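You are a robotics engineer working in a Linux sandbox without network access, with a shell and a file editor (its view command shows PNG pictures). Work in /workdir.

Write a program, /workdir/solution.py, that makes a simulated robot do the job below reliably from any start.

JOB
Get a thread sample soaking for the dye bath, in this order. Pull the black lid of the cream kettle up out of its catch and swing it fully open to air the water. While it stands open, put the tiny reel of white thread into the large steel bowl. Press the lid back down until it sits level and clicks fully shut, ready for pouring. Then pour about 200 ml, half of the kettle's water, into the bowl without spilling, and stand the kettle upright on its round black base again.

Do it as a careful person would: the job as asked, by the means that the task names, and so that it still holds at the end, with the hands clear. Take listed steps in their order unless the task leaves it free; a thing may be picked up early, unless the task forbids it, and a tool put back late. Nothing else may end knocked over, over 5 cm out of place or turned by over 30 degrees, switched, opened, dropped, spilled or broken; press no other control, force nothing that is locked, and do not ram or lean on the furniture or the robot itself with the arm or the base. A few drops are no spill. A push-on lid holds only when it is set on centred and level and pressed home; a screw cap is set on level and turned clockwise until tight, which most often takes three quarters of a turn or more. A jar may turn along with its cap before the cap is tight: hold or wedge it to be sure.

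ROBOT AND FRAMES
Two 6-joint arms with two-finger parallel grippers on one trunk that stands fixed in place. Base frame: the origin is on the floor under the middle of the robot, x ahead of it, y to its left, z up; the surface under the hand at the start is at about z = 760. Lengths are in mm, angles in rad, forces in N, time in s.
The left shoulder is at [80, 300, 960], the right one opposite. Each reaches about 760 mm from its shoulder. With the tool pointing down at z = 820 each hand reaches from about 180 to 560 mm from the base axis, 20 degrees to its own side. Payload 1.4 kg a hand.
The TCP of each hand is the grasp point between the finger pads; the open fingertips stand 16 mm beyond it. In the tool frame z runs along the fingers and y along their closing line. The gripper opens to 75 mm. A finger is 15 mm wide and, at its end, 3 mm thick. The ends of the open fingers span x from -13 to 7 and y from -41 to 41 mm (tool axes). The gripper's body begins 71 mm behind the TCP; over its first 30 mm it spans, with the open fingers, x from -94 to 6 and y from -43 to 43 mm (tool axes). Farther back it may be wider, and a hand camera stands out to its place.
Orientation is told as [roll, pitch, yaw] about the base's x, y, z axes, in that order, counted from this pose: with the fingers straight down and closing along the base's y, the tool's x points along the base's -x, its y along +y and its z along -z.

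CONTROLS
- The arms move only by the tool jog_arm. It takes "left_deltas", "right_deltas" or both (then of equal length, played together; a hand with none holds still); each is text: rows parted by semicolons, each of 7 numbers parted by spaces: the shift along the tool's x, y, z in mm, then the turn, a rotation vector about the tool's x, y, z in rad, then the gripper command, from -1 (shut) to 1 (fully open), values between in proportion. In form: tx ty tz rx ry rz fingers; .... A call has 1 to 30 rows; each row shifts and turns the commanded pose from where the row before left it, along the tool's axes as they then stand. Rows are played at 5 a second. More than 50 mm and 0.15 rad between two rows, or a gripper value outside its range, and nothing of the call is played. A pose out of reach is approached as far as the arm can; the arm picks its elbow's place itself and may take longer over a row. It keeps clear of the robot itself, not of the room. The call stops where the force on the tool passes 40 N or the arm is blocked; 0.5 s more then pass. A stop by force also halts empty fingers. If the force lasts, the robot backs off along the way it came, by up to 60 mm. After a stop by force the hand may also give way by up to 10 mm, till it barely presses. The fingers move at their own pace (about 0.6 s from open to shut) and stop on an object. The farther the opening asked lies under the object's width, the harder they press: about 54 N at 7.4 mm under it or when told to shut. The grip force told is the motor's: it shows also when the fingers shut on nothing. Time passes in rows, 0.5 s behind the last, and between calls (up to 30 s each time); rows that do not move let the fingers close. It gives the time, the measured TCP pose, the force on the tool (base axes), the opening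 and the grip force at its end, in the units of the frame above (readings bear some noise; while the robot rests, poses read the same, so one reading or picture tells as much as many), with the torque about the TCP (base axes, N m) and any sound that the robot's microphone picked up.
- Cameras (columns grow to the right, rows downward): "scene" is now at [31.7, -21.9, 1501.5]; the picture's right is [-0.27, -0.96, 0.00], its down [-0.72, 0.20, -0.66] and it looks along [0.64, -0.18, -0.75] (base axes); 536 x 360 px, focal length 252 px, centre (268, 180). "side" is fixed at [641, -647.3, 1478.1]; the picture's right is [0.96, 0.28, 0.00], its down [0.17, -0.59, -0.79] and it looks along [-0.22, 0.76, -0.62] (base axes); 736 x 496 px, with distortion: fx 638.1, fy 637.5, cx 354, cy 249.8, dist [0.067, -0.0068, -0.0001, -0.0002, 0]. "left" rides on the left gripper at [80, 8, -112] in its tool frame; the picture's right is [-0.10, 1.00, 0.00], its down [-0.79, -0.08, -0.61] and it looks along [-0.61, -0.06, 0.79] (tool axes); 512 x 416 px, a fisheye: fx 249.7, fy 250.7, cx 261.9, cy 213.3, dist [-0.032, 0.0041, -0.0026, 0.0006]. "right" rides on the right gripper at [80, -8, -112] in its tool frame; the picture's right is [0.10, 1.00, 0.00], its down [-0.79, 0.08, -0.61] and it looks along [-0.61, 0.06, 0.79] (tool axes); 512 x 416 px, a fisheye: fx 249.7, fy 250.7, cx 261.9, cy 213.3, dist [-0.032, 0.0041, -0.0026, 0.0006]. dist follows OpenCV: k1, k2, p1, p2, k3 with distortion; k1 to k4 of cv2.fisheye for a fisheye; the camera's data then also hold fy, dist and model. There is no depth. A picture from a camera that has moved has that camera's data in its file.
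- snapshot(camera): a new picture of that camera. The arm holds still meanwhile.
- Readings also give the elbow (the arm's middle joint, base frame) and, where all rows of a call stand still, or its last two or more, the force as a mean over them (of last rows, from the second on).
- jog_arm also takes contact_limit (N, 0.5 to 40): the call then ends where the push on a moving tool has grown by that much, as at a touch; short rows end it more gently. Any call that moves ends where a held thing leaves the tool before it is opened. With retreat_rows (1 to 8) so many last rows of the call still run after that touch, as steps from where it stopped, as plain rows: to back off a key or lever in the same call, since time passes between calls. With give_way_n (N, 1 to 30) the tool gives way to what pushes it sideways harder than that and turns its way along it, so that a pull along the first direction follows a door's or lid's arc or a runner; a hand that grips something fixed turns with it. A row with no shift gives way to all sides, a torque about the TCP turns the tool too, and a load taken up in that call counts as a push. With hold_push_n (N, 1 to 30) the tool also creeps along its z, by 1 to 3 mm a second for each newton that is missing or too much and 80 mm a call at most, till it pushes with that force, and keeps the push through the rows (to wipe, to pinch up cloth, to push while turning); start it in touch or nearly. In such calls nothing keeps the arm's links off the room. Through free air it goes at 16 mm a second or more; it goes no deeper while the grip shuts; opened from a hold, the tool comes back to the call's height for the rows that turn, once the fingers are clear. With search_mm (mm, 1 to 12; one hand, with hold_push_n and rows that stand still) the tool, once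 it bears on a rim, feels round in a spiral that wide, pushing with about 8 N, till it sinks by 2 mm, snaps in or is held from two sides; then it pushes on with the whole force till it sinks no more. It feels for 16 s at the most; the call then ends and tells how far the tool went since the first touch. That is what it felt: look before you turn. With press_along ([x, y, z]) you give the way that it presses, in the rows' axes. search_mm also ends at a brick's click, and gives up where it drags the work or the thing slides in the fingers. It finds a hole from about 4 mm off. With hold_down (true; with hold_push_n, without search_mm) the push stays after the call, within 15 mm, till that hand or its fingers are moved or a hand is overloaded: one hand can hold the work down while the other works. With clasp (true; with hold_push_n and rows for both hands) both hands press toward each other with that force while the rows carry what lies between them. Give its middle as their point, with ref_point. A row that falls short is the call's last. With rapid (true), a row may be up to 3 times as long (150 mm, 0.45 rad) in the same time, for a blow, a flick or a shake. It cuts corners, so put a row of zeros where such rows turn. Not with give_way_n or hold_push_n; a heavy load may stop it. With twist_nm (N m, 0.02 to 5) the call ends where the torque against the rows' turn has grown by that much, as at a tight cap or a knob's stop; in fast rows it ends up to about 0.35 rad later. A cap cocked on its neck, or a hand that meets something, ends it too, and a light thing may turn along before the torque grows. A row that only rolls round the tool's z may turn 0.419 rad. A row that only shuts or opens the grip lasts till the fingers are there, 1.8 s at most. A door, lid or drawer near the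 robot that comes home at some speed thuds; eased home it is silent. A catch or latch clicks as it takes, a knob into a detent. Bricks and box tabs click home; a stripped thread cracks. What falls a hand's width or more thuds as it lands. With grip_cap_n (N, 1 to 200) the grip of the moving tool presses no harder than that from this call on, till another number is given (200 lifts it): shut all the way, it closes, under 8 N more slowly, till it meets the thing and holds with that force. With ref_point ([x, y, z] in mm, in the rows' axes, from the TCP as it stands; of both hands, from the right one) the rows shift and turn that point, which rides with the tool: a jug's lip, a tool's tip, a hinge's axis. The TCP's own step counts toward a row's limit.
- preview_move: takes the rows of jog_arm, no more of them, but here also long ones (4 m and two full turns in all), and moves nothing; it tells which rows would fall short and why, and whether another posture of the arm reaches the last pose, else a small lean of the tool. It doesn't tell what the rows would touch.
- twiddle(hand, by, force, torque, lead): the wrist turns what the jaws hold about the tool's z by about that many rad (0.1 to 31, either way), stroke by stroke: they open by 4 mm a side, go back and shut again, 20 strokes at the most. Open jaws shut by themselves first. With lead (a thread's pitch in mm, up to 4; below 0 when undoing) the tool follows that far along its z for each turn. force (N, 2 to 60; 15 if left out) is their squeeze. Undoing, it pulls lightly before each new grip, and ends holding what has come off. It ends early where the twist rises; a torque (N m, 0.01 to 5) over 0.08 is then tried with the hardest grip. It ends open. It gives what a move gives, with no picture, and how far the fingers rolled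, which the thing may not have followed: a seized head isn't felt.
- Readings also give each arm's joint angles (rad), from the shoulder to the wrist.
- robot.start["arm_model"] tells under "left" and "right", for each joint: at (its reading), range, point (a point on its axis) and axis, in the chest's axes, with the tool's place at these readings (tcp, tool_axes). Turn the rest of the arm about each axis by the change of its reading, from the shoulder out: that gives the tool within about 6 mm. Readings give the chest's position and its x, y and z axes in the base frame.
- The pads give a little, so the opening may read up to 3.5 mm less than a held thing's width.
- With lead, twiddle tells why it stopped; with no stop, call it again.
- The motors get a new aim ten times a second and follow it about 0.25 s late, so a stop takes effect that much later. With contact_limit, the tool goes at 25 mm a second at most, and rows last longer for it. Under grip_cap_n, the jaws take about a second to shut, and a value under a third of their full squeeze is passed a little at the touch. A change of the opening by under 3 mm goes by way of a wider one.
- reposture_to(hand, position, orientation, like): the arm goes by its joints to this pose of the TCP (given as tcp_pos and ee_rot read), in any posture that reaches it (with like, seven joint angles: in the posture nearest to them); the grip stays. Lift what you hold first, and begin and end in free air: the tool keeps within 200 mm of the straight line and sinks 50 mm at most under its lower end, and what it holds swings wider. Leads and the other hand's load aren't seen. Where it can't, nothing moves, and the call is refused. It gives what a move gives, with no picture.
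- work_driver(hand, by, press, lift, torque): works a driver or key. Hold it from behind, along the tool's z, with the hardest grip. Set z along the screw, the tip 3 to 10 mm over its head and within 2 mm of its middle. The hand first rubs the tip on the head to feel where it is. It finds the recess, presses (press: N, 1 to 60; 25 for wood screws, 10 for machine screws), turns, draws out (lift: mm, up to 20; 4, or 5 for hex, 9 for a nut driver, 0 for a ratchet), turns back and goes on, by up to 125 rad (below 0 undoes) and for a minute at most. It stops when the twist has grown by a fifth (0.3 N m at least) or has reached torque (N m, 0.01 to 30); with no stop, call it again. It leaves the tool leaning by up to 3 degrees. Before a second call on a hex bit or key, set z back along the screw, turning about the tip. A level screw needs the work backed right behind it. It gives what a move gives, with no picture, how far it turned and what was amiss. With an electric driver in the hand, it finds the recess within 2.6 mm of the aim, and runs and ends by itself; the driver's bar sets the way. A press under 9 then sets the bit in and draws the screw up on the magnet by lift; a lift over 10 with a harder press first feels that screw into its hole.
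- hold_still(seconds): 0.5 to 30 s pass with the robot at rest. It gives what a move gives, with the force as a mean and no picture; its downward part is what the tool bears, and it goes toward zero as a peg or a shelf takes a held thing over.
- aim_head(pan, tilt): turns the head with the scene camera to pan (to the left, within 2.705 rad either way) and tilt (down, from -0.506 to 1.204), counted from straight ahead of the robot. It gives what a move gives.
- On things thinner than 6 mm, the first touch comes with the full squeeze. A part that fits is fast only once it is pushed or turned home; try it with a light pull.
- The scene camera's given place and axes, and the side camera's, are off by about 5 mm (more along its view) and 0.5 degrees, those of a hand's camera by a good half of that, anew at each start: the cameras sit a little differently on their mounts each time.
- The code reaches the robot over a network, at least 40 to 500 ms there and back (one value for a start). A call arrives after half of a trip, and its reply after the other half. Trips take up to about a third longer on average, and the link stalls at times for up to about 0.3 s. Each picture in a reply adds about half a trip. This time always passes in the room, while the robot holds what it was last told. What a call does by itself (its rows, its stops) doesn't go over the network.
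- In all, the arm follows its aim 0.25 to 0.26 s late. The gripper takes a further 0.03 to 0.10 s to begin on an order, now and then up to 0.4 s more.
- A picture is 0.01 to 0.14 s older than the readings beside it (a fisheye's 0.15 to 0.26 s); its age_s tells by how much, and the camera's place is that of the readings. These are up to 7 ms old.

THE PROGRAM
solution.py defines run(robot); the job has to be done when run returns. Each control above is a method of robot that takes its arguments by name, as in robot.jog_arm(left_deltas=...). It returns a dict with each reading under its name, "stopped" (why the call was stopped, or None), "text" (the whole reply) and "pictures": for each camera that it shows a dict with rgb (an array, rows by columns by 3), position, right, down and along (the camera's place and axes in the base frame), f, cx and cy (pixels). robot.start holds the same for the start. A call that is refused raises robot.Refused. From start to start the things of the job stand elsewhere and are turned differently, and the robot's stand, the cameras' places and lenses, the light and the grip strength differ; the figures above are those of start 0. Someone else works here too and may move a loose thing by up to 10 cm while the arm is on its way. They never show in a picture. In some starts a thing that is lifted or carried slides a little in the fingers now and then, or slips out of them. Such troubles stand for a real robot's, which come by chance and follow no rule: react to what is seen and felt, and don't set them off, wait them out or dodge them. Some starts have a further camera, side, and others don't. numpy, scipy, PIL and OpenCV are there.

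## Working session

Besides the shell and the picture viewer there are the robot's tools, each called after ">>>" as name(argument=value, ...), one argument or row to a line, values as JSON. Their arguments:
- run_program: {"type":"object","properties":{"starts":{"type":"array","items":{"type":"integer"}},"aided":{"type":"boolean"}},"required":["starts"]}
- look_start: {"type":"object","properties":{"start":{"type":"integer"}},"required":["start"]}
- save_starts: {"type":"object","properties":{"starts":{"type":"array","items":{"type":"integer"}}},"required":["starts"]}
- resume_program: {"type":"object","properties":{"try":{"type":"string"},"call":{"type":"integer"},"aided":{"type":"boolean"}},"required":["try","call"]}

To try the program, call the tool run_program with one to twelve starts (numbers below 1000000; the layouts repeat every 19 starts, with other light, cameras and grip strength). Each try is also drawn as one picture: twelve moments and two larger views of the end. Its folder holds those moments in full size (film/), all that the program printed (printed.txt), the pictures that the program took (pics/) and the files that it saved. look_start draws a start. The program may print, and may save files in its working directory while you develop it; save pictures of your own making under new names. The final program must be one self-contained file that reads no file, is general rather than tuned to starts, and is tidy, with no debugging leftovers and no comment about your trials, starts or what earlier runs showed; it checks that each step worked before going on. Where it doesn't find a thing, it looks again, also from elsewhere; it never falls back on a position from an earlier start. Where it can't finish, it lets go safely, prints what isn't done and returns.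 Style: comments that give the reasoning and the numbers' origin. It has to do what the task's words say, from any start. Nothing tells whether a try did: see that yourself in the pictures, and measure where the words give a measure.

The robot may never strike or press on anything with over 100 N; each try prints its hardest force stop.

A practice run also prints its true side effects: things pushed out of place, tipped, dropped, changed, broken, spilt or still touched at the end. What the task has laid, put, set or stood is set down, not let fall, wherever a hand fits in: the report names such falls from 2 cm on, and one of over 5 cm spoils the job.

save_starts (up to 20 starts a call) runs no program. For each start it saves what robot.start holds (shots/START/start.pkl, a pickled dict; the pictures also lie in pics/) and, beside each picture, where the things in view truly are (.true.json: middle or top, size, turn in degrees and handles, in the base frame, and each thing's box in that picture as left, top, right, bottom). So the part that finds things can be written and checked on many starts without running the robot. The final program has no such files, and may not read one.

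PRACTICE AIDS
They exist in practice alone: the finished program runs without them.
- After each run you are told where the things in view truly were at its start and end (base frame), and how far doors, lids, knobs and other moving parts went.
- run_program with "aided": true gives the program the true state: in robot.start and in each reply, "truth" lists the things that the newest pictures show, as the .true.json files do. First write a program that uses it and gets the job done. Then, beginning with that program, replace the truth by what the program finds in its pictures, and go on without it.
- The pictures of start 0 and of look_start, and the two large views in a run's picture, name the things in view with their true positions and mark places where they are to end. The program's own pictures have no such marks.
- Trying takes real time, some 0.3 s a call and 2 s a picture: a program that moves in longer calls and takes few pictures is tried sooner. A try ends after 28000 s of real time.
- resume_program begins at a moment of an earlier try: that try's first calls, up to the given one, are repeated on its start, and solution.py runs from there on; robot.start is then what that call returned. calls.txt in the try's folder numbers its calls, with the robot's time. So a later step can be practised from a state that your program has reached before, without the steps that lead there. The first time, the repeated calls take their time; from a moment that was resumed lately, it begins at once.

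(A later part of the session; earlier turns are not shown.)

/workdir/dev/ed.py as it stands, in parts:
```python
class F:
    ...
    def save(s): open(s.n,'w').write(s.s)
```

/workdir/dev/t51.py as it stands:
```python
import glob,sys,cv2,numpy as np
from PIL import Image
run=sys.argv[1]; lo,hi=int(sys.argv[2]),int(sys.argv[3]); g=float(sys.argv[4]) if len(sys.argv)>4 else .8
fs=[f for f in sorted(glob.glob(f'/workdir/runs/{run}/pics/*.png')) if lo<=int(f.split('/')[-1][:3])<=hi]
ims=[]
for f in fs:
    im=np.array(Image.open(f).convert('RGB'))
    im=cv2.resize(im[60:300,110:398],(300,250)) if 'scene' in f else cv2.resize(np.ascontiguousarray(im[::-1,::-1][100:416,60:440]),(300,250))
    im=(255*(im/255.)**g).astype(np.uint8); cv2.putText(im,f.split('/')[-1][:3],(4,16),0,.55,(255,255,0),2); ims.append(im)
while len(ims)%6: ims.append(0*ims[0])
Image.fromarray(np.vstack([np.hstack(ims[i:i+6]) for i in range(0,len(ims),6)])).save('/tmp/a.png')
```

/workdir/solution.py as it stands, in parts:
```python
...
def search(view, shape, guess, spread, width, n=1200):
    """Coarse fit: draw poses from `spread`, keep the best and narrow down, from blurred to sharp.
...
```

View /tmp/a.png

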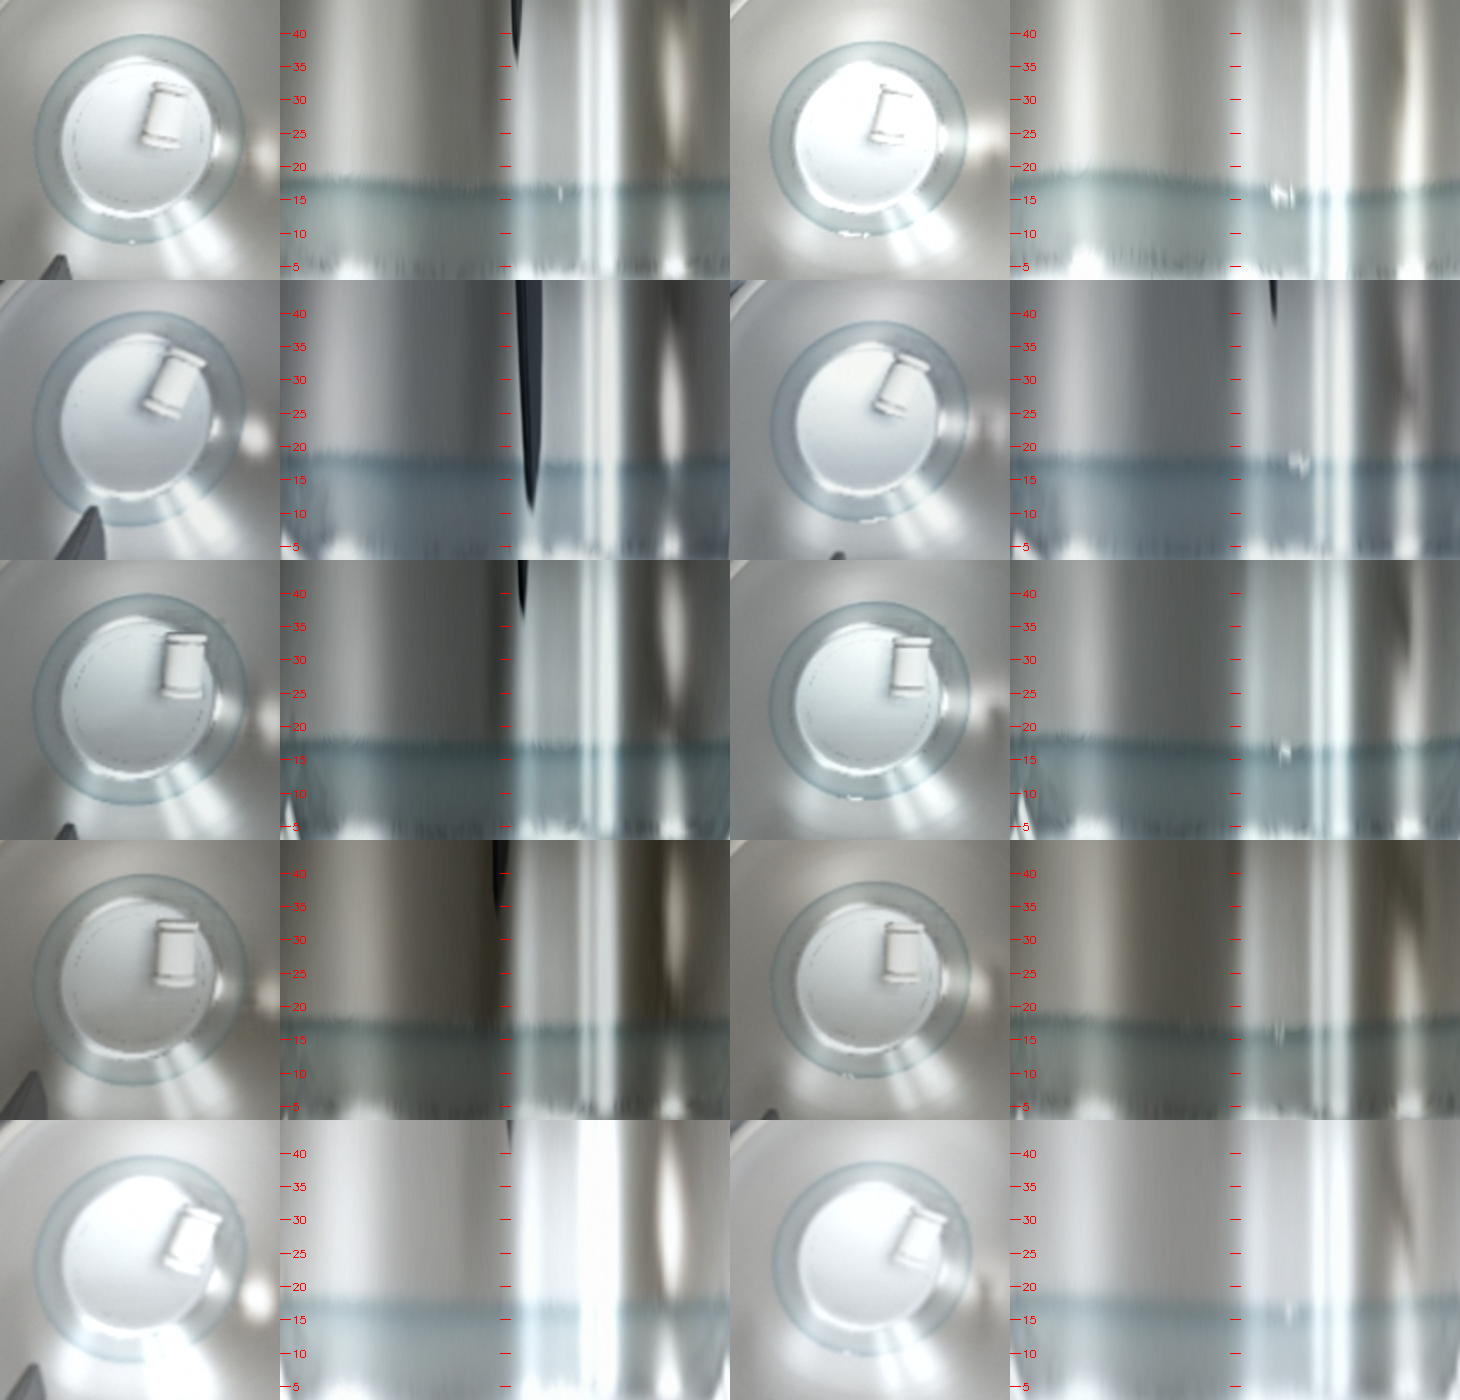

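```bash
cd /workdir; md5sum solution.py dev/final_v9.py; diff dev/final_v8.py solution.py; awk 'length>118' solution.py; grep -n -E "note\(|DEV|truth|Spy|open\(" solution.py; python3 - <<'E'
import os,re,random
used={int(re.search(r'(\d+)$',d).group(1)) for d in os.listdir('runs') if re.search(r'(\d+)$',d)}|{int(d) for d in os.listdir('shots') if d.isdigit()}
last={int(re.search(r'(\d+)$',d).group(1))%19 for d in os.listdir('runs') if d.startswith('082')}
want=[6]+[l for l in range(19) if l not in last]
r=random.Random()
while len(want)<12: 
    l=r.randrange(19)
    if l not in want: want.append(l)
out=[]
for l in want[:12]:
    while True:
        s=r.randrange(40000,1000000)
        if s%19==l and s not in used: out.append(s); break
print(want,out)
E
```

```text
277efe816d44a2f9008d8056156fe510  solution.py
277efe816d44a2f9008d8056156fe510  dev/final_v9.py
628,629c628,636
<     def take_in(self, reply):
<         """Keep the readings of a reply. After a call that ended early the robot commands the pose that it has."""
---
>     def call(self, control, **arguments):
>         """Make a call and keep its readings. After one that ended early the robot commands the pose that it
>         has. A refused one brings no readings, yet may have been broken off half way: the arm is read anew."""
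>         try:
>             reply = control(**arguments)
>         except self.robot.Refused:
>             self.readings.update(self.robot.hold_still(seconds=0.5))
>             self.command = self.goal = self.pose()
>             raise
661c668
<             self.take_in(self.robot.jog_arm(**self.deltas(path[first:first + 31])))
---
>             self.call(self.robot.jog_arm, **self.deltas(path[first:first + 31]))
671,672c678,679
<         self.take_in(self.robot.reposture_to(hand=self.side, position=command.p.tolist(),
<                                              orientation=euler.tolist(), like=angles.tolist()))
---
>         self.call(self.robot.reposture_to, hand=self.side, position=command.p.tolist(),
>                   orientation=euler.tolist(), like=angles.tolist())
691c698
<         self.take_in(self.robot.hold_still(seconds=seconds))
---
>         self.call(self.robot.hold_still, seconds=seconds)
1155c1162,1163
<         """How much runs out depends on the tilt alone, so the tilt is crept up to, by the camera."""
---
>         """How much runs out depends on the tilt alone, so the tilt is crept up to, by the camera. For the
>         same reason a pour that was cut short is simply done again: it gives only what is still missing."""
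1165,1170c1173,1175
<                 self.carry(self.tilted(tilt))
<             if self.steepest > HALF_POURED - deg(0.3):
<                 self.right.wait(8)                  # till the stream has thinned out to drops
<                 self.poured = True
<                 self.watch(False)
<                 return
---
>                 kettle, _ = self.carry(self.tilted(tilt))
>             if tilt_of(kettle) > HALF_POURED - deg(0.3):
>                 return self.drain()
1171a1177,1185
> 
>     def drain(self):
>         """Hold the tilt, with an eye on the kettle, for the 8 s in which the stream thins out to drops."""
>         arm = self.right
>         end = arm.readings['time_s'] + 8
>         while not self.poured:
>             arm.wait(1)
>             self.poured = arm.readings['time_s'] > end
>             self.watch(not self.poured)
[6, 2, 7, 9, 11, 12, 13, 14, 4, 18, 3, 1] [414149, 445799, 756454, 485060, 687241, 626005, 903368, 607254, 832869, 892391, 285117, 167505]
```

>>> run_program(
  starts=[414149,445799,756454,485060,687241,626005,903368,607254,832869,892391,285117,167505],
)

```text
start 414149: the program ran to its end; ended at 214 s after 183 calls; force stops 0; side effects: none; picture: runs/085_start414149/film.png
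truly, at the start (base frame, mm): kettle lid middle [561.0, -193.0, 975.0], turned to -0.0 degrees (shut 0.0, open 82.0); thread spool middle [413.0, 156.0, 781.0], turned 133.0 degrees; dye bowl middle [603.0, 82.0, 822.0], turned 83.0 degrees; kettle middle [560.0, -221.0, 874.0], turned -90.0 degrees; kettle switch middle [463.0, -245.0, 798.0], turned to 0.0 degrees (shut 0.0, open 14.0); kettle base cord middle [569.0, -318.0, 769.0]; kettle plug middle [540.0, -430.0, 781.0], turned -90.0 degrees; kettle base middle [560.0, -190.0, 771.0], turned -90.0 degrees; ball winder core middle [740.0, -230.0, 807.0], turned -90.0 degrees; taut yarn hank middle [676.0, 550.0, 813.0], turned -90.0 degrees; ball winder core middle [800.0, -310.0, 807.0], turned -90.0 degrees
truly, at the end (base frame, mm): kettle lid middle [561.0, -193.0, 975.0], turned to -0.0 degrees (shut 0.0, open 82.0); thread spool middle [640.0, 78.0, 778.0], turned -56.0 degrees; dye bowl middle [603.0, 82.0, 822.0], turned 83.0 degrees; kettle middle [564.0, -221.0, 874.0], turned -83.0 degrees; kettle plug middle [540.0, -430.0, 781.0], turned -90.0 degrees; kettle switch middle [471.0, -256.0, 798.0], turned to 0.0 degrees (shut 0.0, open 14.0); kettle base cord middle [569.0, -318.0, 769.0]; taut yarn hank middle [676.0, 550.0, 813.0], turned -90.0 degrees; kettle base middle [560.0, -190.0, 771.0], turned -90.0 degrees; ball winder crank middle [660.0, -670.0, 823.0], turned to 0.0 degrees (shut 0.0, open 360.0)
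truly, parts that move: kettle lid turns from 0 (shut) to 82 (open) degrees: -0 at the start, -0 to 82 on the way, -0 at the end; kettle switch turns from 0 (shut) to 14 (open) degrees: 0 at the start, 0 to 0 on the way, 0 at the end; ball winder crank turns from 0 (shut) to 360 (open) degrees: 0 at the start, 0 to 0 on the way, 0 at the end; ball winder chuck turns from 0 (shut) to 360 (open) degrees: 0 at the start, 0 to 0 on the way, 0 at the end; counter zero key slides from 0 (shut) to 2 (open) mm: -0 at the start, -0 to -0 on the way, -0 at the end
done

start 445799: the program ran to its end; ended at 225 s after 186 calls; force stops 0; side effects: none; picture: runs/085_start445799/film.png
truly, at the start (base frame, mm): kettle lid middle [611.0, -143.0, 975.0], turned to -0.0 degrees (shut 0.0, open 82.0); thread spool middle [461.0, 237.0, 781.0], turned -60.0 degrees; dye bowl middle [645.0, 112.0, 822.0], turned -10.0 degrees; kettle middle [610.0, -171.0, 874.0], turned -90.0 degrees; kettle switch middle [513.0, -195.0, 798.0], turned to 0.0 degrees (shut 0.0, open 14.0); kettle plug middle [590.0, -380.0, 781.0], turned -90.0 degrees; kettle base cord middle [619.0, -268.0, 769.0]; kettle base middle [610.0, -140.0, 771.0], turned -90.0 degrees; ball winder core middle [790.0, -180.0, 807.0], turned -90.0 degrees
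truly, at the end (base frame, mm): kettle lid middle [614.0, -143.0, 975.0], turned to -0.0 degrees (shut 0.0, open 82.0); thread spool middle [681.0, 113.0, 778.0], turned 135.0 degrees; dye bowl middle [645.0, 112.0, 822.0], turned -10.0 degrees; kettle middle [611.0, -171.0, 874.0], turned -94.0 degrees; kettle plug middle [590.0, -380.0, 781.0], turned -90.0 degrees; kettle switch middle [513.0, -188.0, 798.0], turned to 0.0 degrees (shut 0.0, open 14.0); kettle base cord middle [619.0, -268.0, 769.0]
truly, parts that move: kettle lid turns from 0 (shut) to 82 (open) degrees: -0 at the start, -0 to 82 on the way, -0 at the end; kettle switch turns from 0 (shut) to 14 (open) degrees: 0 at the start, 0 to 0 on the way, 0 at the end; ball winder crank turns from 0 (shut) to 360 (open) degrees: 0 at the start, 0 to 0 on the way, 0 at the end; ball winder chuck turns from 0 (shut) to 360 (open) degrees: 0 at the start, 0 to 0 on the way, 0 at the end
done

start 756454: the program ran to its end; ended at 252 s after 187 calls; force stops 0; side effects: none; picture: runs/085_start756454/film.png
truly, at the start (base frame, mm): kettle lid middle [611.0, -143.0, 975.0], turned to -0.0 degrees (shut 0.0, open 82.0); thread spool middle [454.0, 37.0, 781.0], turned -80.0 degrees; dye bowl middle [637.0, 129.0, 822.0], turned 172.0 degrees; kettle middle [610.0, -171.0, 874.0], turned -90.0 degrees; kettle switch middle [513.0, -195.0, 798.0], turned to 0.0 degrees (shut 0.0, open 14.0); kettle plug middle [590.0, -380.0, 781.0], turned -90.0 degrees; kettle base cord middle [619.0, -268.0, 769.0]; kettle base middle [610.0, -140.0, 771.0], turned -90.0 degrees; ball winder core middle [790.0, -180.0, 807.0], turned -90.0 degrees
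truly, at the end (base frame, mm): kettle lid middle [608.0, -145.0, 975.0], turned to -0.0 degrees (shut 0.0, open 82.0); thread spool middle [672.0, 135.0, 778.0], turned 138.0 degrees; dye bowl middle [637.0, 129.0, 822.0], turned 172.0 degrees; kettle middle [607.0, -173.0, 874.0], turned -91.0 degrees; kettle plug middle [590.0, -380.0, 781.0], turned -90.0 degrees; kettle switch middle [510.0, -196.0, 798.0], turned to 0.0 degrees (shut 0.0, open 14.0); kettle base cord middle [619.0, -268.0, 769.0]
truly, parts that move: kettle lid turns from 0 (shut) to 82 (open) degrees: -0 at the start, -0 to 82 on the way, -0 at the end; kettle switch turns from 0 (shut) to 14 (open) degrees: 0 at the start, 0 to 0 on the way, 0 at the end; ball winder crank turns from 0 (shut) to 360 (open) degrees: 0 at the start, 0 to 0 on the way, 0 at the end; ball winder chuck turns from 0 (shut) to 360 (open) degrees: 0 at the start, 0 to 0 on the way, 0 at the end
done

start 485060: the program ran to its end; ended at 252 s after 185 calls; force stops 0; side effects: none; picture: runs/085_start485060/film.png
truly, at the start (base frame, mm): kettle lid middle [561.0, -143.0, 975.0], turned to -0.0 degrees (shut 0.0, open 82.0); thread spool middle [412.0, 257.0, 781.0], turned 84.0 degrees; dye bowl middle [580.0, 120.0, 822.0], turned -90.0 degrees; kettle middle [560.0, -171.0, 874.0], turned -90.0 degrees; kettle switch middle [463.0, -195.0, 798.0], turned to 0.0 degrees (shut 0.0, open 14.0); kettle plug middle [540.0, -380.0, 781.0], turned -90.0 degrees; kettle base cord middle [569.0, -268.0, 769.0]; kettle base middle [560.0, -140.0, 771.0], turned -90.0 degrees; ball winder core middle [740.0, -180.0, 807.0], turned -90.0 degrees; ball winder core middle [800.0,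 -260.0, 807.0], turned -90.0 degrees; taut yarn hank middle [676.0, 600.0, 813.0], turned -90.0 degrees; ball winder crank middle [660.0, -620.0, 823.0], turned to 0.0 degrees (shut 0.0, open 360.0)
truly, at the end (base frame, mm): kettle lid middle [563.0, -143.0, 975.0], turned to -0.0 degrees (shut 0.0, open 82.0); thread spool middle [609.0, 124.0, 778.0], turned -43.0 degrees; dye bowl middle [580.0, 120.0, 822.0], turned -90.0 degrees; kettle middle [563.0, -171.0, 874.0], turned -88.0 degrees; kettle plug middle [540.0, -380.0, 781.0], turned -90.0 degrees; kettle switch middle [468.0, -198.0, 798.0], turned to 0.0 degrees (shut 0.0, open 14.0); kettle base cord middle [569.0, -268.0, 769.0]; ball winder crank middle [660.0, -620.0, 823.0], turned to 0.0 degrees (shut 0.0, open 360.0); taut yarn hank middle [676.0, 600.0, 813.0], turned -90.0 degrees
truly, parts that move: kettle lid turns from 0 (shut) to 82 (open) degrees: -0 at the start, -0 to 82 on the way, -0 at the end; kettle switch turns from 0 (shut) to 14 (open) degrees: 0 at the start, 0 to 0 on the way, 0 at the end; ball winder crank turns from 0 (shut) to 360 (open) degrees: 0 at the start, 0 to 0 on the way, 0 at the end; ball winder chuck turns from 0 (shut) to 360 (open) degrees: 0 at the start, 0 to 0 on the way, 0 at the end
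done

start 687241: the program ran to its end; ended at 234 s after 192 calls; force stops 0; side effects: none; picture: runs/085_start687241/film.png
truly, at the start (base frame, mm): kettle lid middle [561.0, -143.0, 975.0], turned to -0.0 degrees (shut 0.0, open 82.0); thread spool middle [405.0, 132.0, 781.0], turned 65.0 degrees; dye bowl middle [580.0, 120.0, 822.0], turned -90.0 degrees; kettle middle [560.0, -171.0, 874.0], turned -90.0 degrees; kettle switch middle [463.0, -195.0, 798.0], turned to 0.0 degrees (shut 0.0, open 14.0); kettle plug middle [540.0, -380.0, 781.0], turned -90.0 degrees; kettle base cord middle [569.0, -268.0, 769.0]; kettle base middle [560.0, -140.0, 771.0], turned -90.0 degrees; ball winder core middle [740.0, -180.0, 807.0], turned -90.0 degrees; ball winder core middle [800.0, -260.0, 807.0], turned -90.0 degrees; taut yarn hank middle [676.0, 600.0, 813.0], turned -90.0 degrees; ball winder crank middle [660.0, -620.0, 823.0], turned to 0.0 degrees (shut 0.0, open 360.0)
truly, at the end (base frame, mm): kettle lid middle [561.0, -141.0, 975.0], turned to -0.0 degrees (shut 0.0, open 82.0); thread spool middle [618.0, 120.0, 778.0], turned -40.0 degrees; dye bowl middle [580.0, 120.0, 822.0], turned -90.0 degrees; kettle middle [561.0, -169.0, 874.0], turned -89.0 degrees; kettle plug middle [540.0, -380.0, 781.0], turned -90.0 degrees; kettle switch middle [465.0, -194.0, 798.0], turned to 0.0 degrees (shut 0.0, open 14.0); kettle base cord middle [569.0, -268.0, 769.0]; ball winder crank middle [660.0, -620.0, 823.0], turned to 0.0 degrees (shut 0.0, open 360.0); taut yarn hank middle [676.0, 600.0, 813.0], turned -90.0 degrees
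truly, parts that move: kettle lid turns from 0 (shut) to 82 (open) degrees: -0 at the start, -0 to 82 on the way, -0 at the end; kettle switch turns from 0 (shut) to 14 (open) degrees: 0 at the start, 0 to 0 on the way, 0 at the end; ball winder crank turns from 0 (shut) to 360 (open) degrees: 0 at the start, 0 to 0 on the way, 0 at the end; ball winder chuck turns from 0 (shut) to 360 (open) degrees: 0 at the start, 0 to 0 on the way, 0 at the end
done

start 626005: the program ran to its end; ended at 268 s after 189 calls; force stops 0; side effects: none; picture: runs/085_start626005/film.png
truly, at the start (base frame, mm): kettle lid middle [561.0, -143.0, 975.0], turned to -0.0 degrees (shut 0.0, open 82.0); thread spool middle [412.0, 253.0, 781.0], turned 74.0 degrees; dye bowl middle [590.0, 125.0, 822.0], turned 174.0 degrees; kettle middle [560.0, -171.0, 874.0], turned -90.0 degrees; kettle switch middle [463.0, -195.0, 798.0], turned to 0.0 degrees (shut 0.0, open 14.0); kettle plug middle [540.0, -380.0, 781.0], turned -90.0 degrees; kettle base cord middle [569.0, -268.0, 769.0]; kettle base middle [560.0, -140.0, 771.0], turned -90.0 degrees; ball winder core middle [740.0, -180.0, 807.0], turned -90.0 degrees; ball winder core middle [800.0, -260.0, 807.0], turned -90.0 degrees; taut yarn hank middle [676.0, 600.0, 813.0], turned -90.0 degrees; ball winder crank middle [660.0, -620.0, 823.0], turned to 0.0 degrees (shut 0.0, open 360.0)
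truly, at the end (base frame, mm): kettle lid middle [563.0, -143.0, 975.0], turned to -0.0 degrees (shut 0.0, open 82.0); thread spool middle [612.0, 123.0, 778.0], turned -42.0 degrees; dye bowl middle [590.0, 125.0, 822.0], turned 174.0 degrees; kettle middle [562.0, -171.0, 874.0], turned -90.0 degrees; kettle plug middle [540.0, -380.0, 781.0], turned -90.0 degrees; kettle switch middle [466.0, -195.0, 798.0], turned to 0.0 degrees (shut 0.0, open 14.0); kettle base cord middle [569.0, -268.0, 769.0]; ball winder crank middle [660.0, -620.0, 823.0], turned to 0.0 degrees (shut 0.0, open 360.0); taut yarn hank middle [676.0, 600.0, 813.0], turned -90.0 degrees
truly, parts that move: kettle lid turns from 0 (shut) to 82 (open) degrees: -0 at the start, -0 to 81.8 on the way, -0 at the end; kettle switch turns from 0 (shut) to 14 (open) degrees: 0 at the start, 0 to 0 on the way, 0 at the end; ball winder crank turns from 0 (shut) to 360 (open) degrees: 0 at the start, 0 to 0 on the way, 0 at the end; ball winder chuck turns from 0 (shut) to 360 (open) degrees: 0 at the start, 0 to 0 on the way, 0 at the end
done

start 903368: the program ran to its end; ended at 245 s after 184 calls; force stops 0; side effects: none; picture: runs/085_start903368/film.png
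truly, at the start (base frame, mm): kettle lid middle [561.0, -143.0, 975.0], turned to -0.0 degrees (shut 0.0, open 82.0); thread spool middle [390.0, 99.0, 781.0], turned 139.0 degrees; dye bowl middle [571.0, 143.0, 822.0], turned 178.0 degrees; kettle middle [560.0, -171.0, 874.0], turned -90.0 degrees; kettle switch middle [463.0, -195.0, 798.0], turned to 0.0 degrees (shut 0.0, open 14.0); kettle plug middle [540.0, -380.0, 781.0], turned -90.0 degrees; kettle base cord middle [569.0, -268.0, 769.0]; kettle base middle [560.0, -140.0, 771.0], turned -90.0 degrees; ball winder core middle [740.0, -180.0, 807.0], turned -90.0 degrees; ball winder core middle [800.0, -260.0, 807.0], turned -90.0 degrees; taut yarn hank middle [676.0, 600.0, 813.0], turned -90.0 degrees; ball winder crank middle [660.0, -620.0, 823.0], turned to 0.0 degrees (shut 0.0, open 360.0)
truly, at the end (base frame, mm): kettle lid middle [559.0, -146.0, 975.0], turned to -0.0 degrees (shut 0.0, open 82.0); thread spool middle [608.0, 138.0, 778.0], turned -46.0 degrees; dye bowl middle [571.0, 143.0, 822.0], turned 178.0 degrees; kettle middle [559.0, -174.0, 874.0], turned -89.0 degrees; kettle plug middle [540.0, -380.0, 781.0], turned -90.0 degrees; kettle switch middle [463.0, -200.0, 798.0], turned to 0.0 degrees (shut 0.0, open 14.0); kettle base cord middle [569.0, -268.0, 769.0]; ball winder crank middle [660.0, -620.0, 823.0], turned to 0.0 degrees (shut 0.0, open 360.0); taut yarn hank middle [676.0, 600.0, 813.0], turned -90.0 degrees
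truly, parts that move: kettle lid turns from 0 (shut) to 82 (open) degrees: -0 at the start, -0 to 81.9 on the way, -0 at the end; kettle switch turns from 0 (shut) to 14 (open) degrees: 0 at the start, 0 to 0 on the way, 0 at the end; ball winder crank turns from 0 (shut) to 360 (open) degrees: 0 at the start, 0 to 0 on the way, 0 at the end; ball winder chuck turns from 0 (shut) to 360 (open) degrees: 0 at the start, 0 to 0 on the way, 0 at the end; spool winder run key slides from 0 (shut) to 2 (open) mm: -0 at the start, -0 to -0 on the way, -0 at the end
done

start 607254: the program ran to its end; ended at 238 s after 203 calls; force stops 0; side effects: none; picture: runs/085_start607254/film.png
truly, at the start (base frame, mm): kettle lid middle [611.0, -93.0, 975.0], turned to -0.0 degrees (shut 0.0, open 82.0); thread spool middle [439.0, 192.0, 781.0], turned 16.0 degrees; dye bowl middle [630.0, 170.0, 822.0], turned -90.0 degrees; kettle middle [610.0, -121.0, 874.0], turned -90.0 degrees; kettle switch middle [513.0, -145.0, 798.0], turned to 0.0 degrees (shut 0.0, open 14.0); kettle plug middle [590.0, -330.0, 781.0], turned -90.0 degrees; kettle base cord middle [619.0, -218.0, 769.0]; kettle base middle [610.0, -90.0, 771.0], turned -90.0 degrees; ball winder crank middle [710.0, -570.0, 823.0], turned to 0.0 degrees (shut 0.0, open 360.0); ball winder core middle [790.0, -130.0, 807.0], turned -90.0 degrees
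truly, at the end (base frame, mm): kettle lid middle [607.0, -93.0, 975.0], turned to -0.0 degrees (shut 0.0, open 82.0); thread spool middle [668.0, 173.0, 778.0], turned -28.0 degrees; dye bowl middle [630.0, 170.0, 822.0], turned -90.0 degrees; kettle middle [607.0, -121.0, 874.0], turned -90.0 degrees; kettle plug middle [590.0, -330.0, 781.0], turned -90.0 degrees; kettle switch middle [511.0, -145.0, 798.0], turned to 0.0 degrees (shut 0.0, open 14.0); ball winder crank middle [710.0, -570.0, 823.0], turned to 0.0 degrees (shut 0.0, open 360.0); kettle base cord middle [619.0, -218.0, 769.0]
truly, parts that move: kettle lid turns from 0 (shut) to 82 (open) degrees: -0 at the start, -0 to 82 on the way, -0 at the end; kettle switch turns from 0 (shut) to 14 (open) degrees: 0 at the start, 0 to 0 on the way, 0 at the end; ball winder crank turns from 0 (shut) to 360 (open) degrees: 0 at the start, 0 to 0 on the way, 0 at the end; ball winder chuck turns from 0 (shut) to 360 (open) degrees: 0 at the start, 0 to 0 on the way, 0 at the end
put the reel into the bowl: the thing is not where it was
done

start 832869: the program ran to its end; ended at 226 s after 182 calls; force stops 0; side effects: none; picture: runs/085_start832869/film.png
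truly, at the start (base frame, mm): kettle lid middle [561.0, -93.0, 975.0], turned to -0.0 degrees (shut 0.0, open 82.0); thread spool middle [416.0, 174.0, 781.0], turned 157.0 degrees; dye bowl middle [593.0, 196.0, 822.0], turned 94.0 degrees; kettle middle [560.0, -121.0, 874.0], turned -90.0 degrees; kettle plug middle [540.0, -330.0, 781.0], turned -90.0 degrees; kettle switch middle [463.0, -145.0, 798.0], turned to 0.0 degrees (shut 0.0, open 14.0); kettle base cord middle [569.0, -218.0, 769.0]; kettle base middle [560.0, -90.0, 771.0], turned -90.0 degrees; ball winder crank middle [660.0, -570.0, 823.0], turned to 0.0 degrees (shut 0.0, open 360.0); ball winder core middle [740.0, -130.0, 807.0], turned -90.0 degrees; ball winder core middle [800.0, -210.0, 807.0], turned -90.0 degrees
truly, at the end (base frame, mm): kettle lid middle [559.0, -95.0, 975.0], turned to -0.0 degrees (shut 0.0, open 82.0); thread spool middle [621.0, 207.0, 778.0], turned -33.0 degrees; dye bowl middle [593.0, 196.0, 822.0], turned 93.0 degrees; kettle middle [558.0, -123.0, 874.0], turned -90.0 degrees; kettle plug middle [540.0, -330.0, 781.0], turned -90.0 degrees; ball winder crank middle [660.0, -570.0, 823.0], turned to 0.0 degrees (shut 0.0, open 360.0); kettle switch middle [461.0, -146.0, 798.0], turned to 0.0 degrees (shut 0.0, open 14.0); kettle base cord middle [569.0, -218.0, 769.0]; taut yarn hank middle [676.0, 650.0, 813.0], turned -90.0 degrees
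truly, parts that move: kettle lid turns from 0 (shut) to 82 (open) degrees: -0 at the start, -0 to 81.9 on the way, -0 at the end; kettle switch turns from 0 (shut) to 14 (open) degrees: 0 at the start, 0 to 0 on the way, 0 at the end; ball winder crank turns from 0 (shut) to 360 (open) degrees: 0 at the start, 0 to 0 on the way, 0 at the end; ball winder chuck turns from 0 (shut) to 360 (open) degrees: 0 at the start, 0 to 0 on the way, 0 at the end; spool winder run key slides from 0 (shut) to 2 (open) mm: -0 at the start, -0 to -0 on the way, -0 at the end
done

start 892391: the program ran to its end; ended at 241 s after 182 calls; force stops 0; side effects: none; picture: runs/085_start892391/film.png
truly, at the start (base frame, mm): kettle lid middle [611.0, -143.0, 975.0], turned to -0.0 degrees (shut 0.0, open 82.0); thread spool middle [412.0, 168.0, 781.0], turned -135.0 degrees; dye bowl middle [638.0, 132.0, 822.0], turned -10.0 degrees; kettle middle [610.0, -171.0, 874.0], turned -90.0 degrees; kettle switch middle [513.0, -195.0, 798.0], turned to 0.0 degrees (shut 0.0, open 14.0); kettle plug middle [590.0, -380.0, 781.0], turned -90.0 degrees; kettle base cord middle [619.0, -268.0, 769.0]; kettle base middle [610.0, -140.0, 771.0], turned -90.0 degrees; ball winder core middle [790.0, -180.0, 807.0], turned -90.0 degrees
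truly, at the end (base frame, mm): kettle lid middle [614.0, -146.0, 975.0], turned to -0.0 degrees (shut 0.0, open 82.0); thread spool middle [675.0, 131.0, 778.0], turned 136.0 degrees; dye bowl middle [638.0, 132.0, 822.0], turned -10.0 degrees; kettle middle [615.0, -174.0, 874.0], turned -87.0 degrees; kettle plug middle [590.0, -380.0, 781.0], turned -90.0 degrees; kettle switch middle [520.0, -203.0, 798.0], turned to 0.0 degrees (shut 0.0, open 14.0); kettle base cord middle [619.0, -267.0, 769.0]
truly, parts that move: kettle lid turns from 0 (shut) to 82 (open) degrees: -0 at the start, -0 to 82 on the way, -0 at the end; kettle switch turns from 0 (shut) to 14 (open) degrees: 0 at the start, 0 to 0 on the way, 0 at the end; ball winder crank turns from 0 (shut) to 360 (open) degrees: 0 at the start, 0 to 0 on the way, 0 at the end; ball winder chuck turns from 0 (shut) to 360 (open) degrees: 0 at the start, 0 to 0 on the way, 0 at the end; spool winder run key slides from 0 (shut) to 2 (open) mm: -0 at the start, -0 to -0 on the way, -0 at the end
done

start 285117: the program ran to its end; ended at 252 s after 212 calls; force stops 0; side effects: none; picture: runs/085_start285117/film.png
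truly, at the start (base frame, mm): kettle lid middle [611.0, -143.0, 975.0], turned to -0.0 degrees (shut 0.0, open 82.0); thread spool middle [394.0, 193.0, 781.0], turned 99.0 degrees; dye bowl middle [654.0, 111.0, 822.0], turned -171.0 degrees; kettle middle [610.0, -171.0, 874.0], turned -90.0 degrees; kettle switch middle [513.0, -195.0, 798.0], turned to 0.0 degrees (shut 0.0, open 14.0); kettle plug middle [590.0, -380.0, 781.0], turned -90.0 degrees; kettle base cord middle [619.0, -268.0, 769.0]; kettle base middle [610.0, -140.0, 771.0], turned -90.0 degrees; ball winder core middle [790.0, -180.0, 807.0], turned -90.0 degrees; ball winder crank middle [710.0, -620.0, 823.0], turned to 0.0 degrees (shut 0.0, open 360.0)
truly, at the end (base frame, mm): kettle lid middle [610.0, -143.0, 975.0], turned to -0.0 degrees (shut 0.0, open 82.0); thread spool middle [688.0, 108.0, 778.0], turned -74.0 degrees; dye bowl middle [654.0, 111.0, 822.0], turned -171.0 degrees; kettle middle [610.0, -171.0, 874.0], turned -89.0 degrees; kettle plug middle [590.0, -380.0, 781.0], turned -90.0 degrees; kettle switch middle [514.0, -197.0, 798.0], turned to 0.0 degrees (shut 0.0, open 14.0); kettle base cord middle [619.0, -268.0, 769.0]
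truly, parts that move: kettle lid turns from 0 (shut) to 82 (open) degrees: -0 at the start, -0 to 82 on the way, -0 at the end; kettle switch turns from 0 (shut) to 14 (open) degrees: 0 at the start, 0 to 0 on the way, 0 at the end; ball winder crank turns from 0 (shut) to 360 (open) degrees: 0 at the start, 0 to 0 on the way, 0 at the end; ball winder chuck turns from 0 (shut) to 360 (open) degrees: 0 at the start, 0 to 0 on the way, 0 at the end
put the reel into the bowl: the reel is being moved
done

start 167505: the program ran to its end; ended at 238 s after 181 calls; force stops 0; side effects: none; picture: runs/085_start167505/film.png
truly, at the start (base frame, mm): kettle lid middle [611.0, -93.0, 975.0], turned to -0.0 degrees (shut 0.0, open 82.0); thread spool middle [449.0, 92.0, 781.0], turned 157.0 degrees; dye bowl middle [667.0, 194.0, 822.0], turned 6.0 degrees; kettle middle [610.0, -121.0, 874.0], turned -90.0 degrees; kettle switch middle [513.0, -145.0, 798.0], turned to 0.0 degrees (shut 0.0, open 14.0); kettle plug middle [590.0, -330.0, 781.0], turned -90.0 degrees; kettle base cord middle [619.0, -218.0, 769.0]; kettle base middle [610.0, -90.0, 771.0], turned -90.0 degrees; ball winder crank middle [710.0, -570.0, 823.0], turned to 0.0 degrees (shut 0.0, open 360.0); ball winder core middle [790.0, -130.0, 807.0], turned -90.0 degrees
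truly, at the end (base frame, mm): kettle lid middle [609.0, -95.0, 975.0], turned to -0.0 degrees (shut 0.0, open 82.0); thread spool middle [705.0, 186.0, 778.0], turned -40.0 degrees; dye bowl middle [667.0, 194.0, 822.0], turned 6.0 degrees; kettle middle [606.0, -122.0, 874.0], turned -95.0 degrees; kettle plug middle [590.0, -330.0, 781.0], turned -90.0 degrees; kettle switch middle [508.0, -138.0, 798.0], turned to 0.0 degrees (shut 0.0, open 14.0); ball winder crank middle [710.0, -570.0, 823.0], turned to 0.0 degrees (shut 0.0, open 360.0); kettle base cord middle [619.0, -218.0, 769.0]
truly, parts that move: kettle lid turns from 0 (shut) to 82 (open) degrees: -0 at the start, -0 to 82 on the way, -0 at the end; kettle switch turns from 0 (shut) to 14 (open) degrees: 0 at the start, 0 to 0 on the way, 0 at the end; ball winder crank turns from 0 (shut) to 360 (open) degrees: 0 at the start, 0 to 0 on the way, 0 at the end; ball winder chuck turns from 0 (shut) to 360 (open) degrees: 0 at the start, 0 to 0 on the way, 0 at the end; spool winder run key slides from 0 (shut) to 2 (open) mm: -0 at the start, -0 to -0 on the way, -0 at the end; counter zero key slides from 0 (shut) to 2 (open) mm: -0 at the start, -0 to -0 on the way, -0 at the end
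done
```

```bash
cd /workdir/dev; python3 t76.py 085; python3 t51.py 085_start607254 36 85; cp /tmp/a.png /tmp/b.png; python3 t51.py 085_start285117 36 90; python3 - <<'E'
from PIL import Image
import glob
a,b=Image.open('/tmp/b.png'),Image.open('/tmp/a.png')
c=Image.new('RGB',(max(a.width,b.width),a.height+b.height+20)); c.paste(a,(0,0)); c.paste(b,(0,a.height+20)); c.save('/tmp/c.png')
ds=sorted(glob.glob('/workdir/runs/085*')); s=Image.new('RGB',(4*480,3*322))
for i,d in enumerate(ds):
    f=Image.open(d+'/film.png').crop((971,400,1269,600)).resize((480,322),Image.LANCZOS); s.paste(f,(i%4*480,i//4*322))
s.save('/tmp/d.png')
E
md5sum ../solution.py final_v9.py ../runs/085_start414149/solution.py
```

```text
085_start167505 [160 5.4s fit 0.63 tilt 82.7 -> 190 ml] [163 11.3s fit 0.66 tilt 83.2 -> 203 ml]
085_start285117 [192 10.0s fit 0.76 tilt 83.2 -> 201 ml]
085_start414149 [164 9.6s fit 0.74 tilt 83.5 -> 209 ml]
085_start445799 [166 10.0s fit 0.74 tilt 83.4 -> 206 ml]
085_start485060 [166 11.5s fit 0.71 tilt 82.8 -> 194 ml]
085_start607254 [185 9.6s fit 0.73 tilt 82.9 -> 194 ml]
085_start626005 [170 12.3s fit 0.73 tilt 82.8 -> 193 ml]
085_start687241 [173 10.1s fit 0.74 tilt 83.0 -> 197 ml]
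085_start756454 [171 11.0s fit 0.73 tilt 83.0 -> 197 ml]
085_start832869 [163 10.3s fit 0.73 tilt 82.8 -> 193 ml]
085_start892391 [162 11.7s fit 0.68 tilt 83.6 -> 212 ml]
085_start903368 [167 11.2s fit 0.69 tilt 83.4 -> 207 ml]
277efe816d44a2f9008d8056156fe510  ../solution.py
277efe816d44a2f9008d8056156fe510  final_v9.py
277efe816d44a2f9008d8056156fe510  ../runs/085_start414149/solution.py
```

View /tmp/c.png

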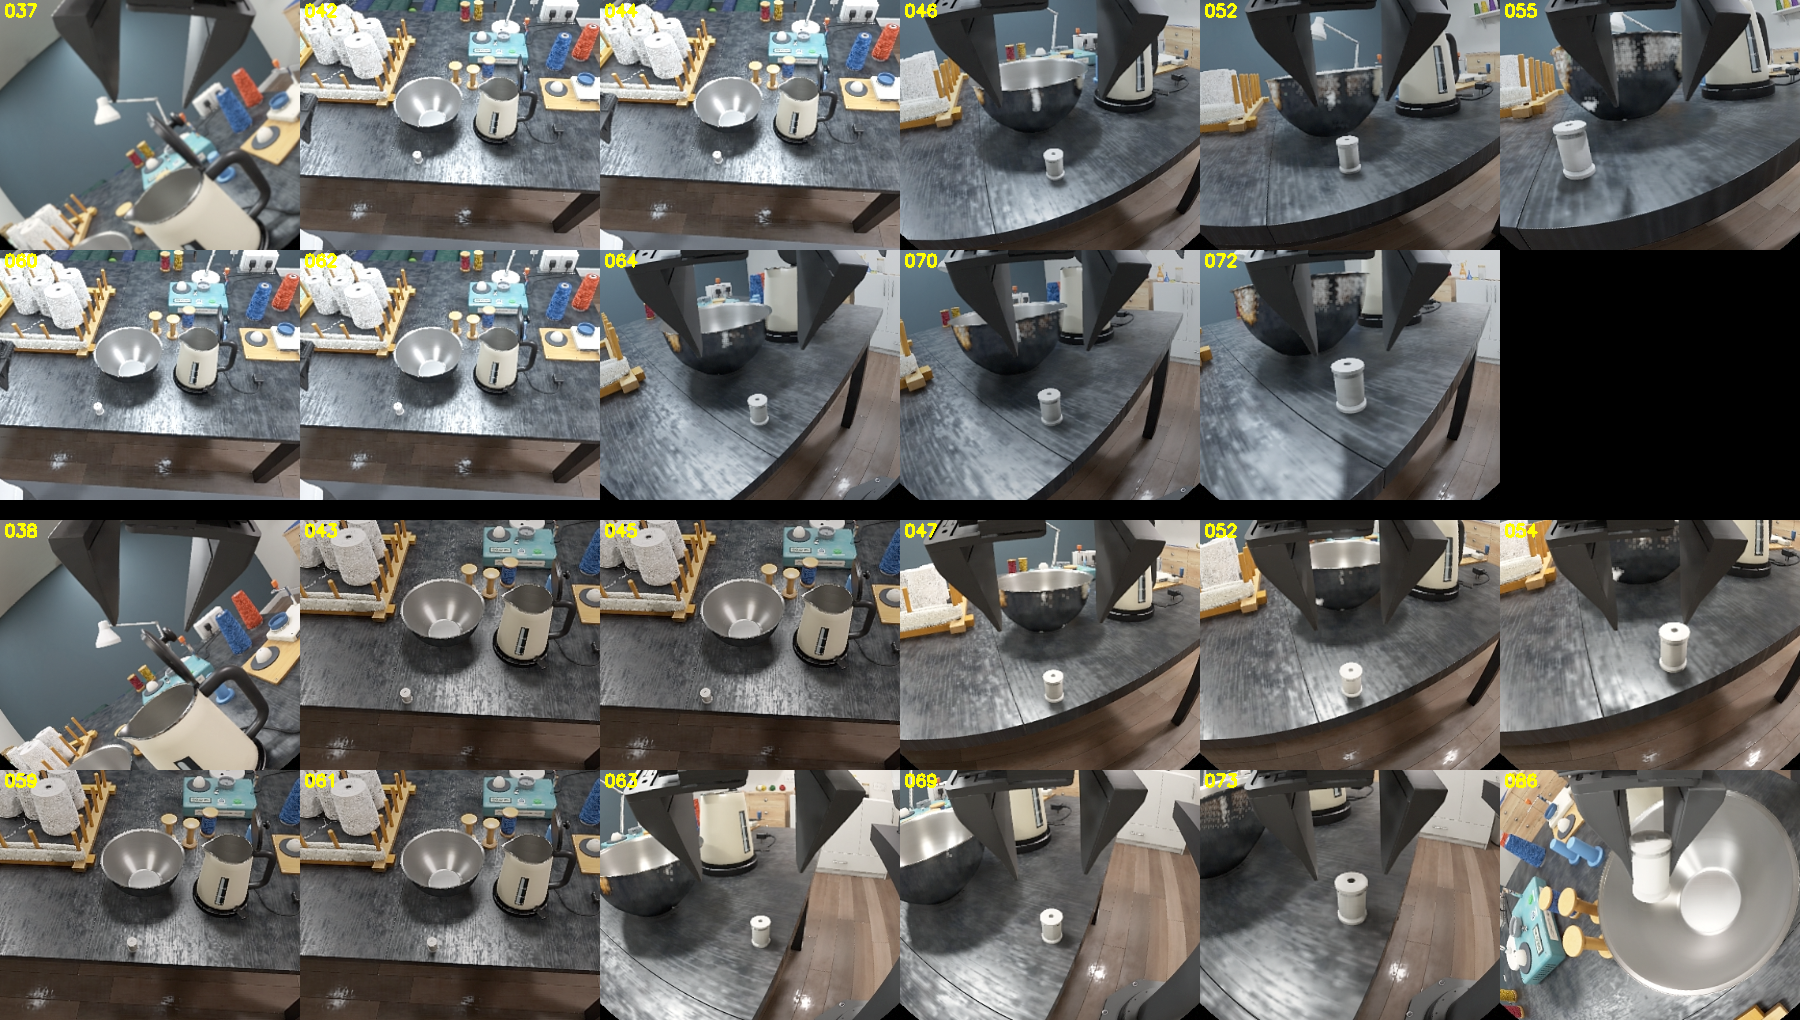

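View /tmp/d.png

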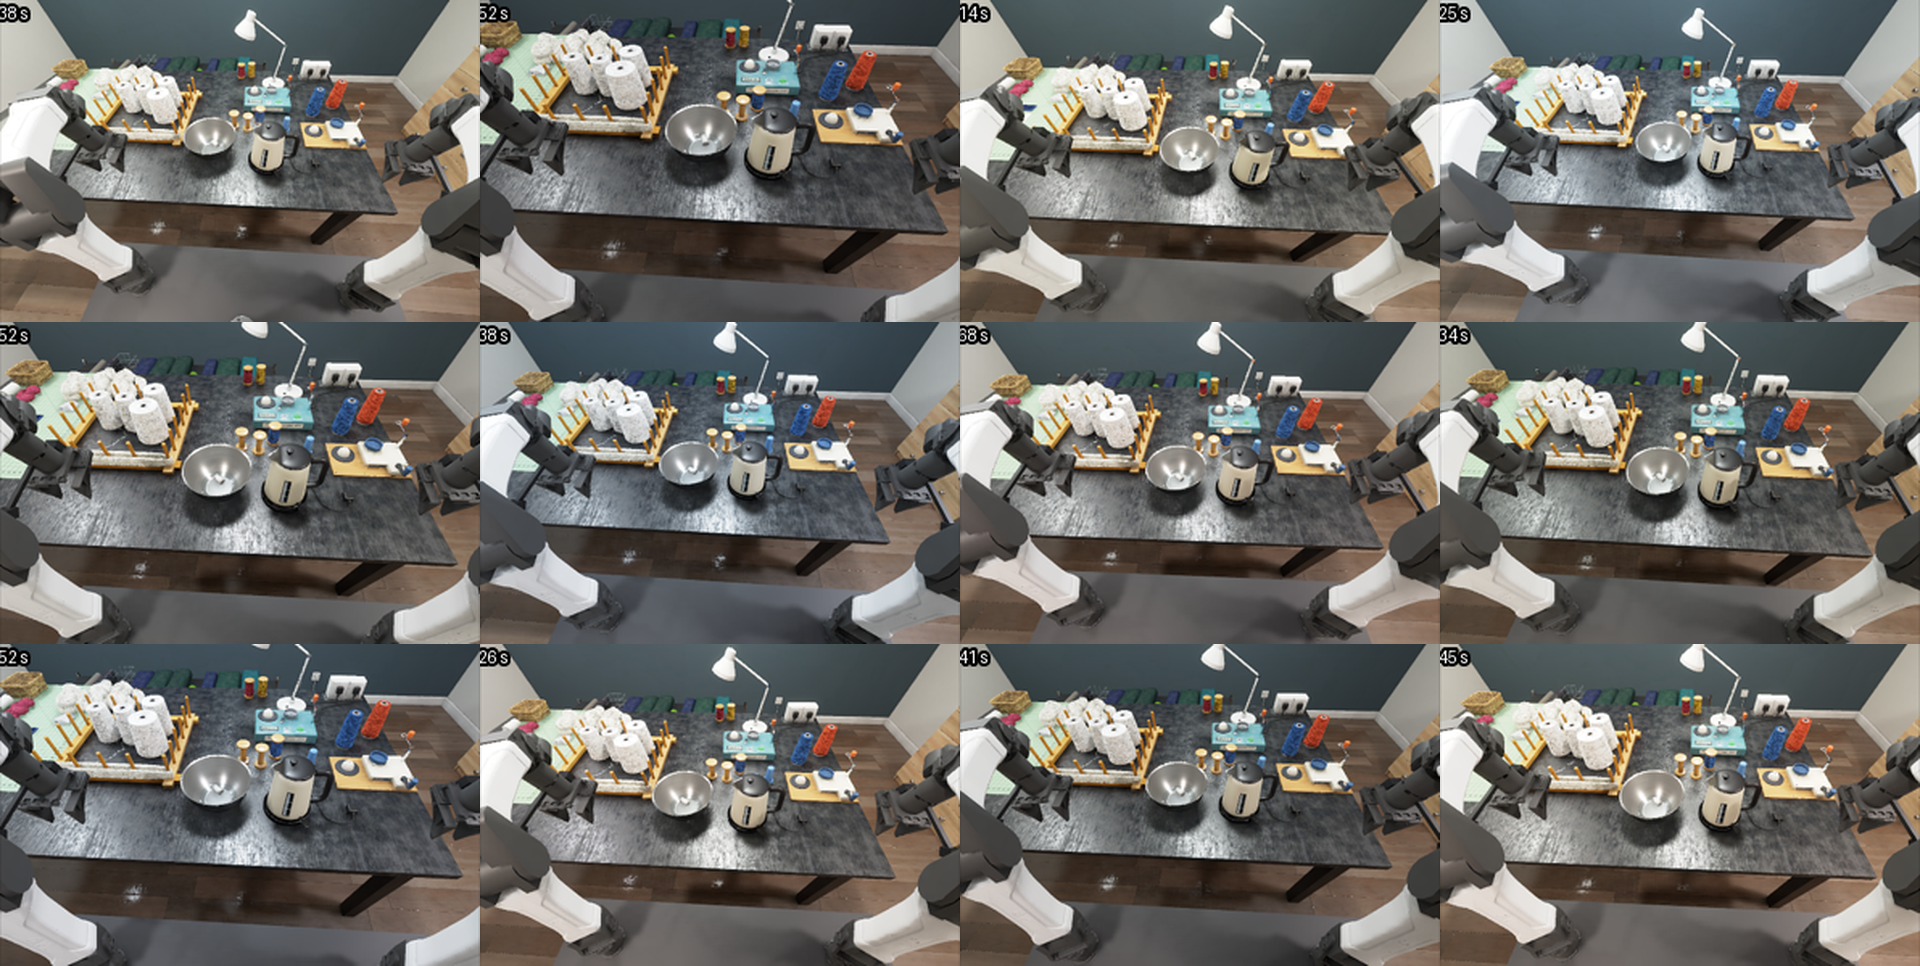

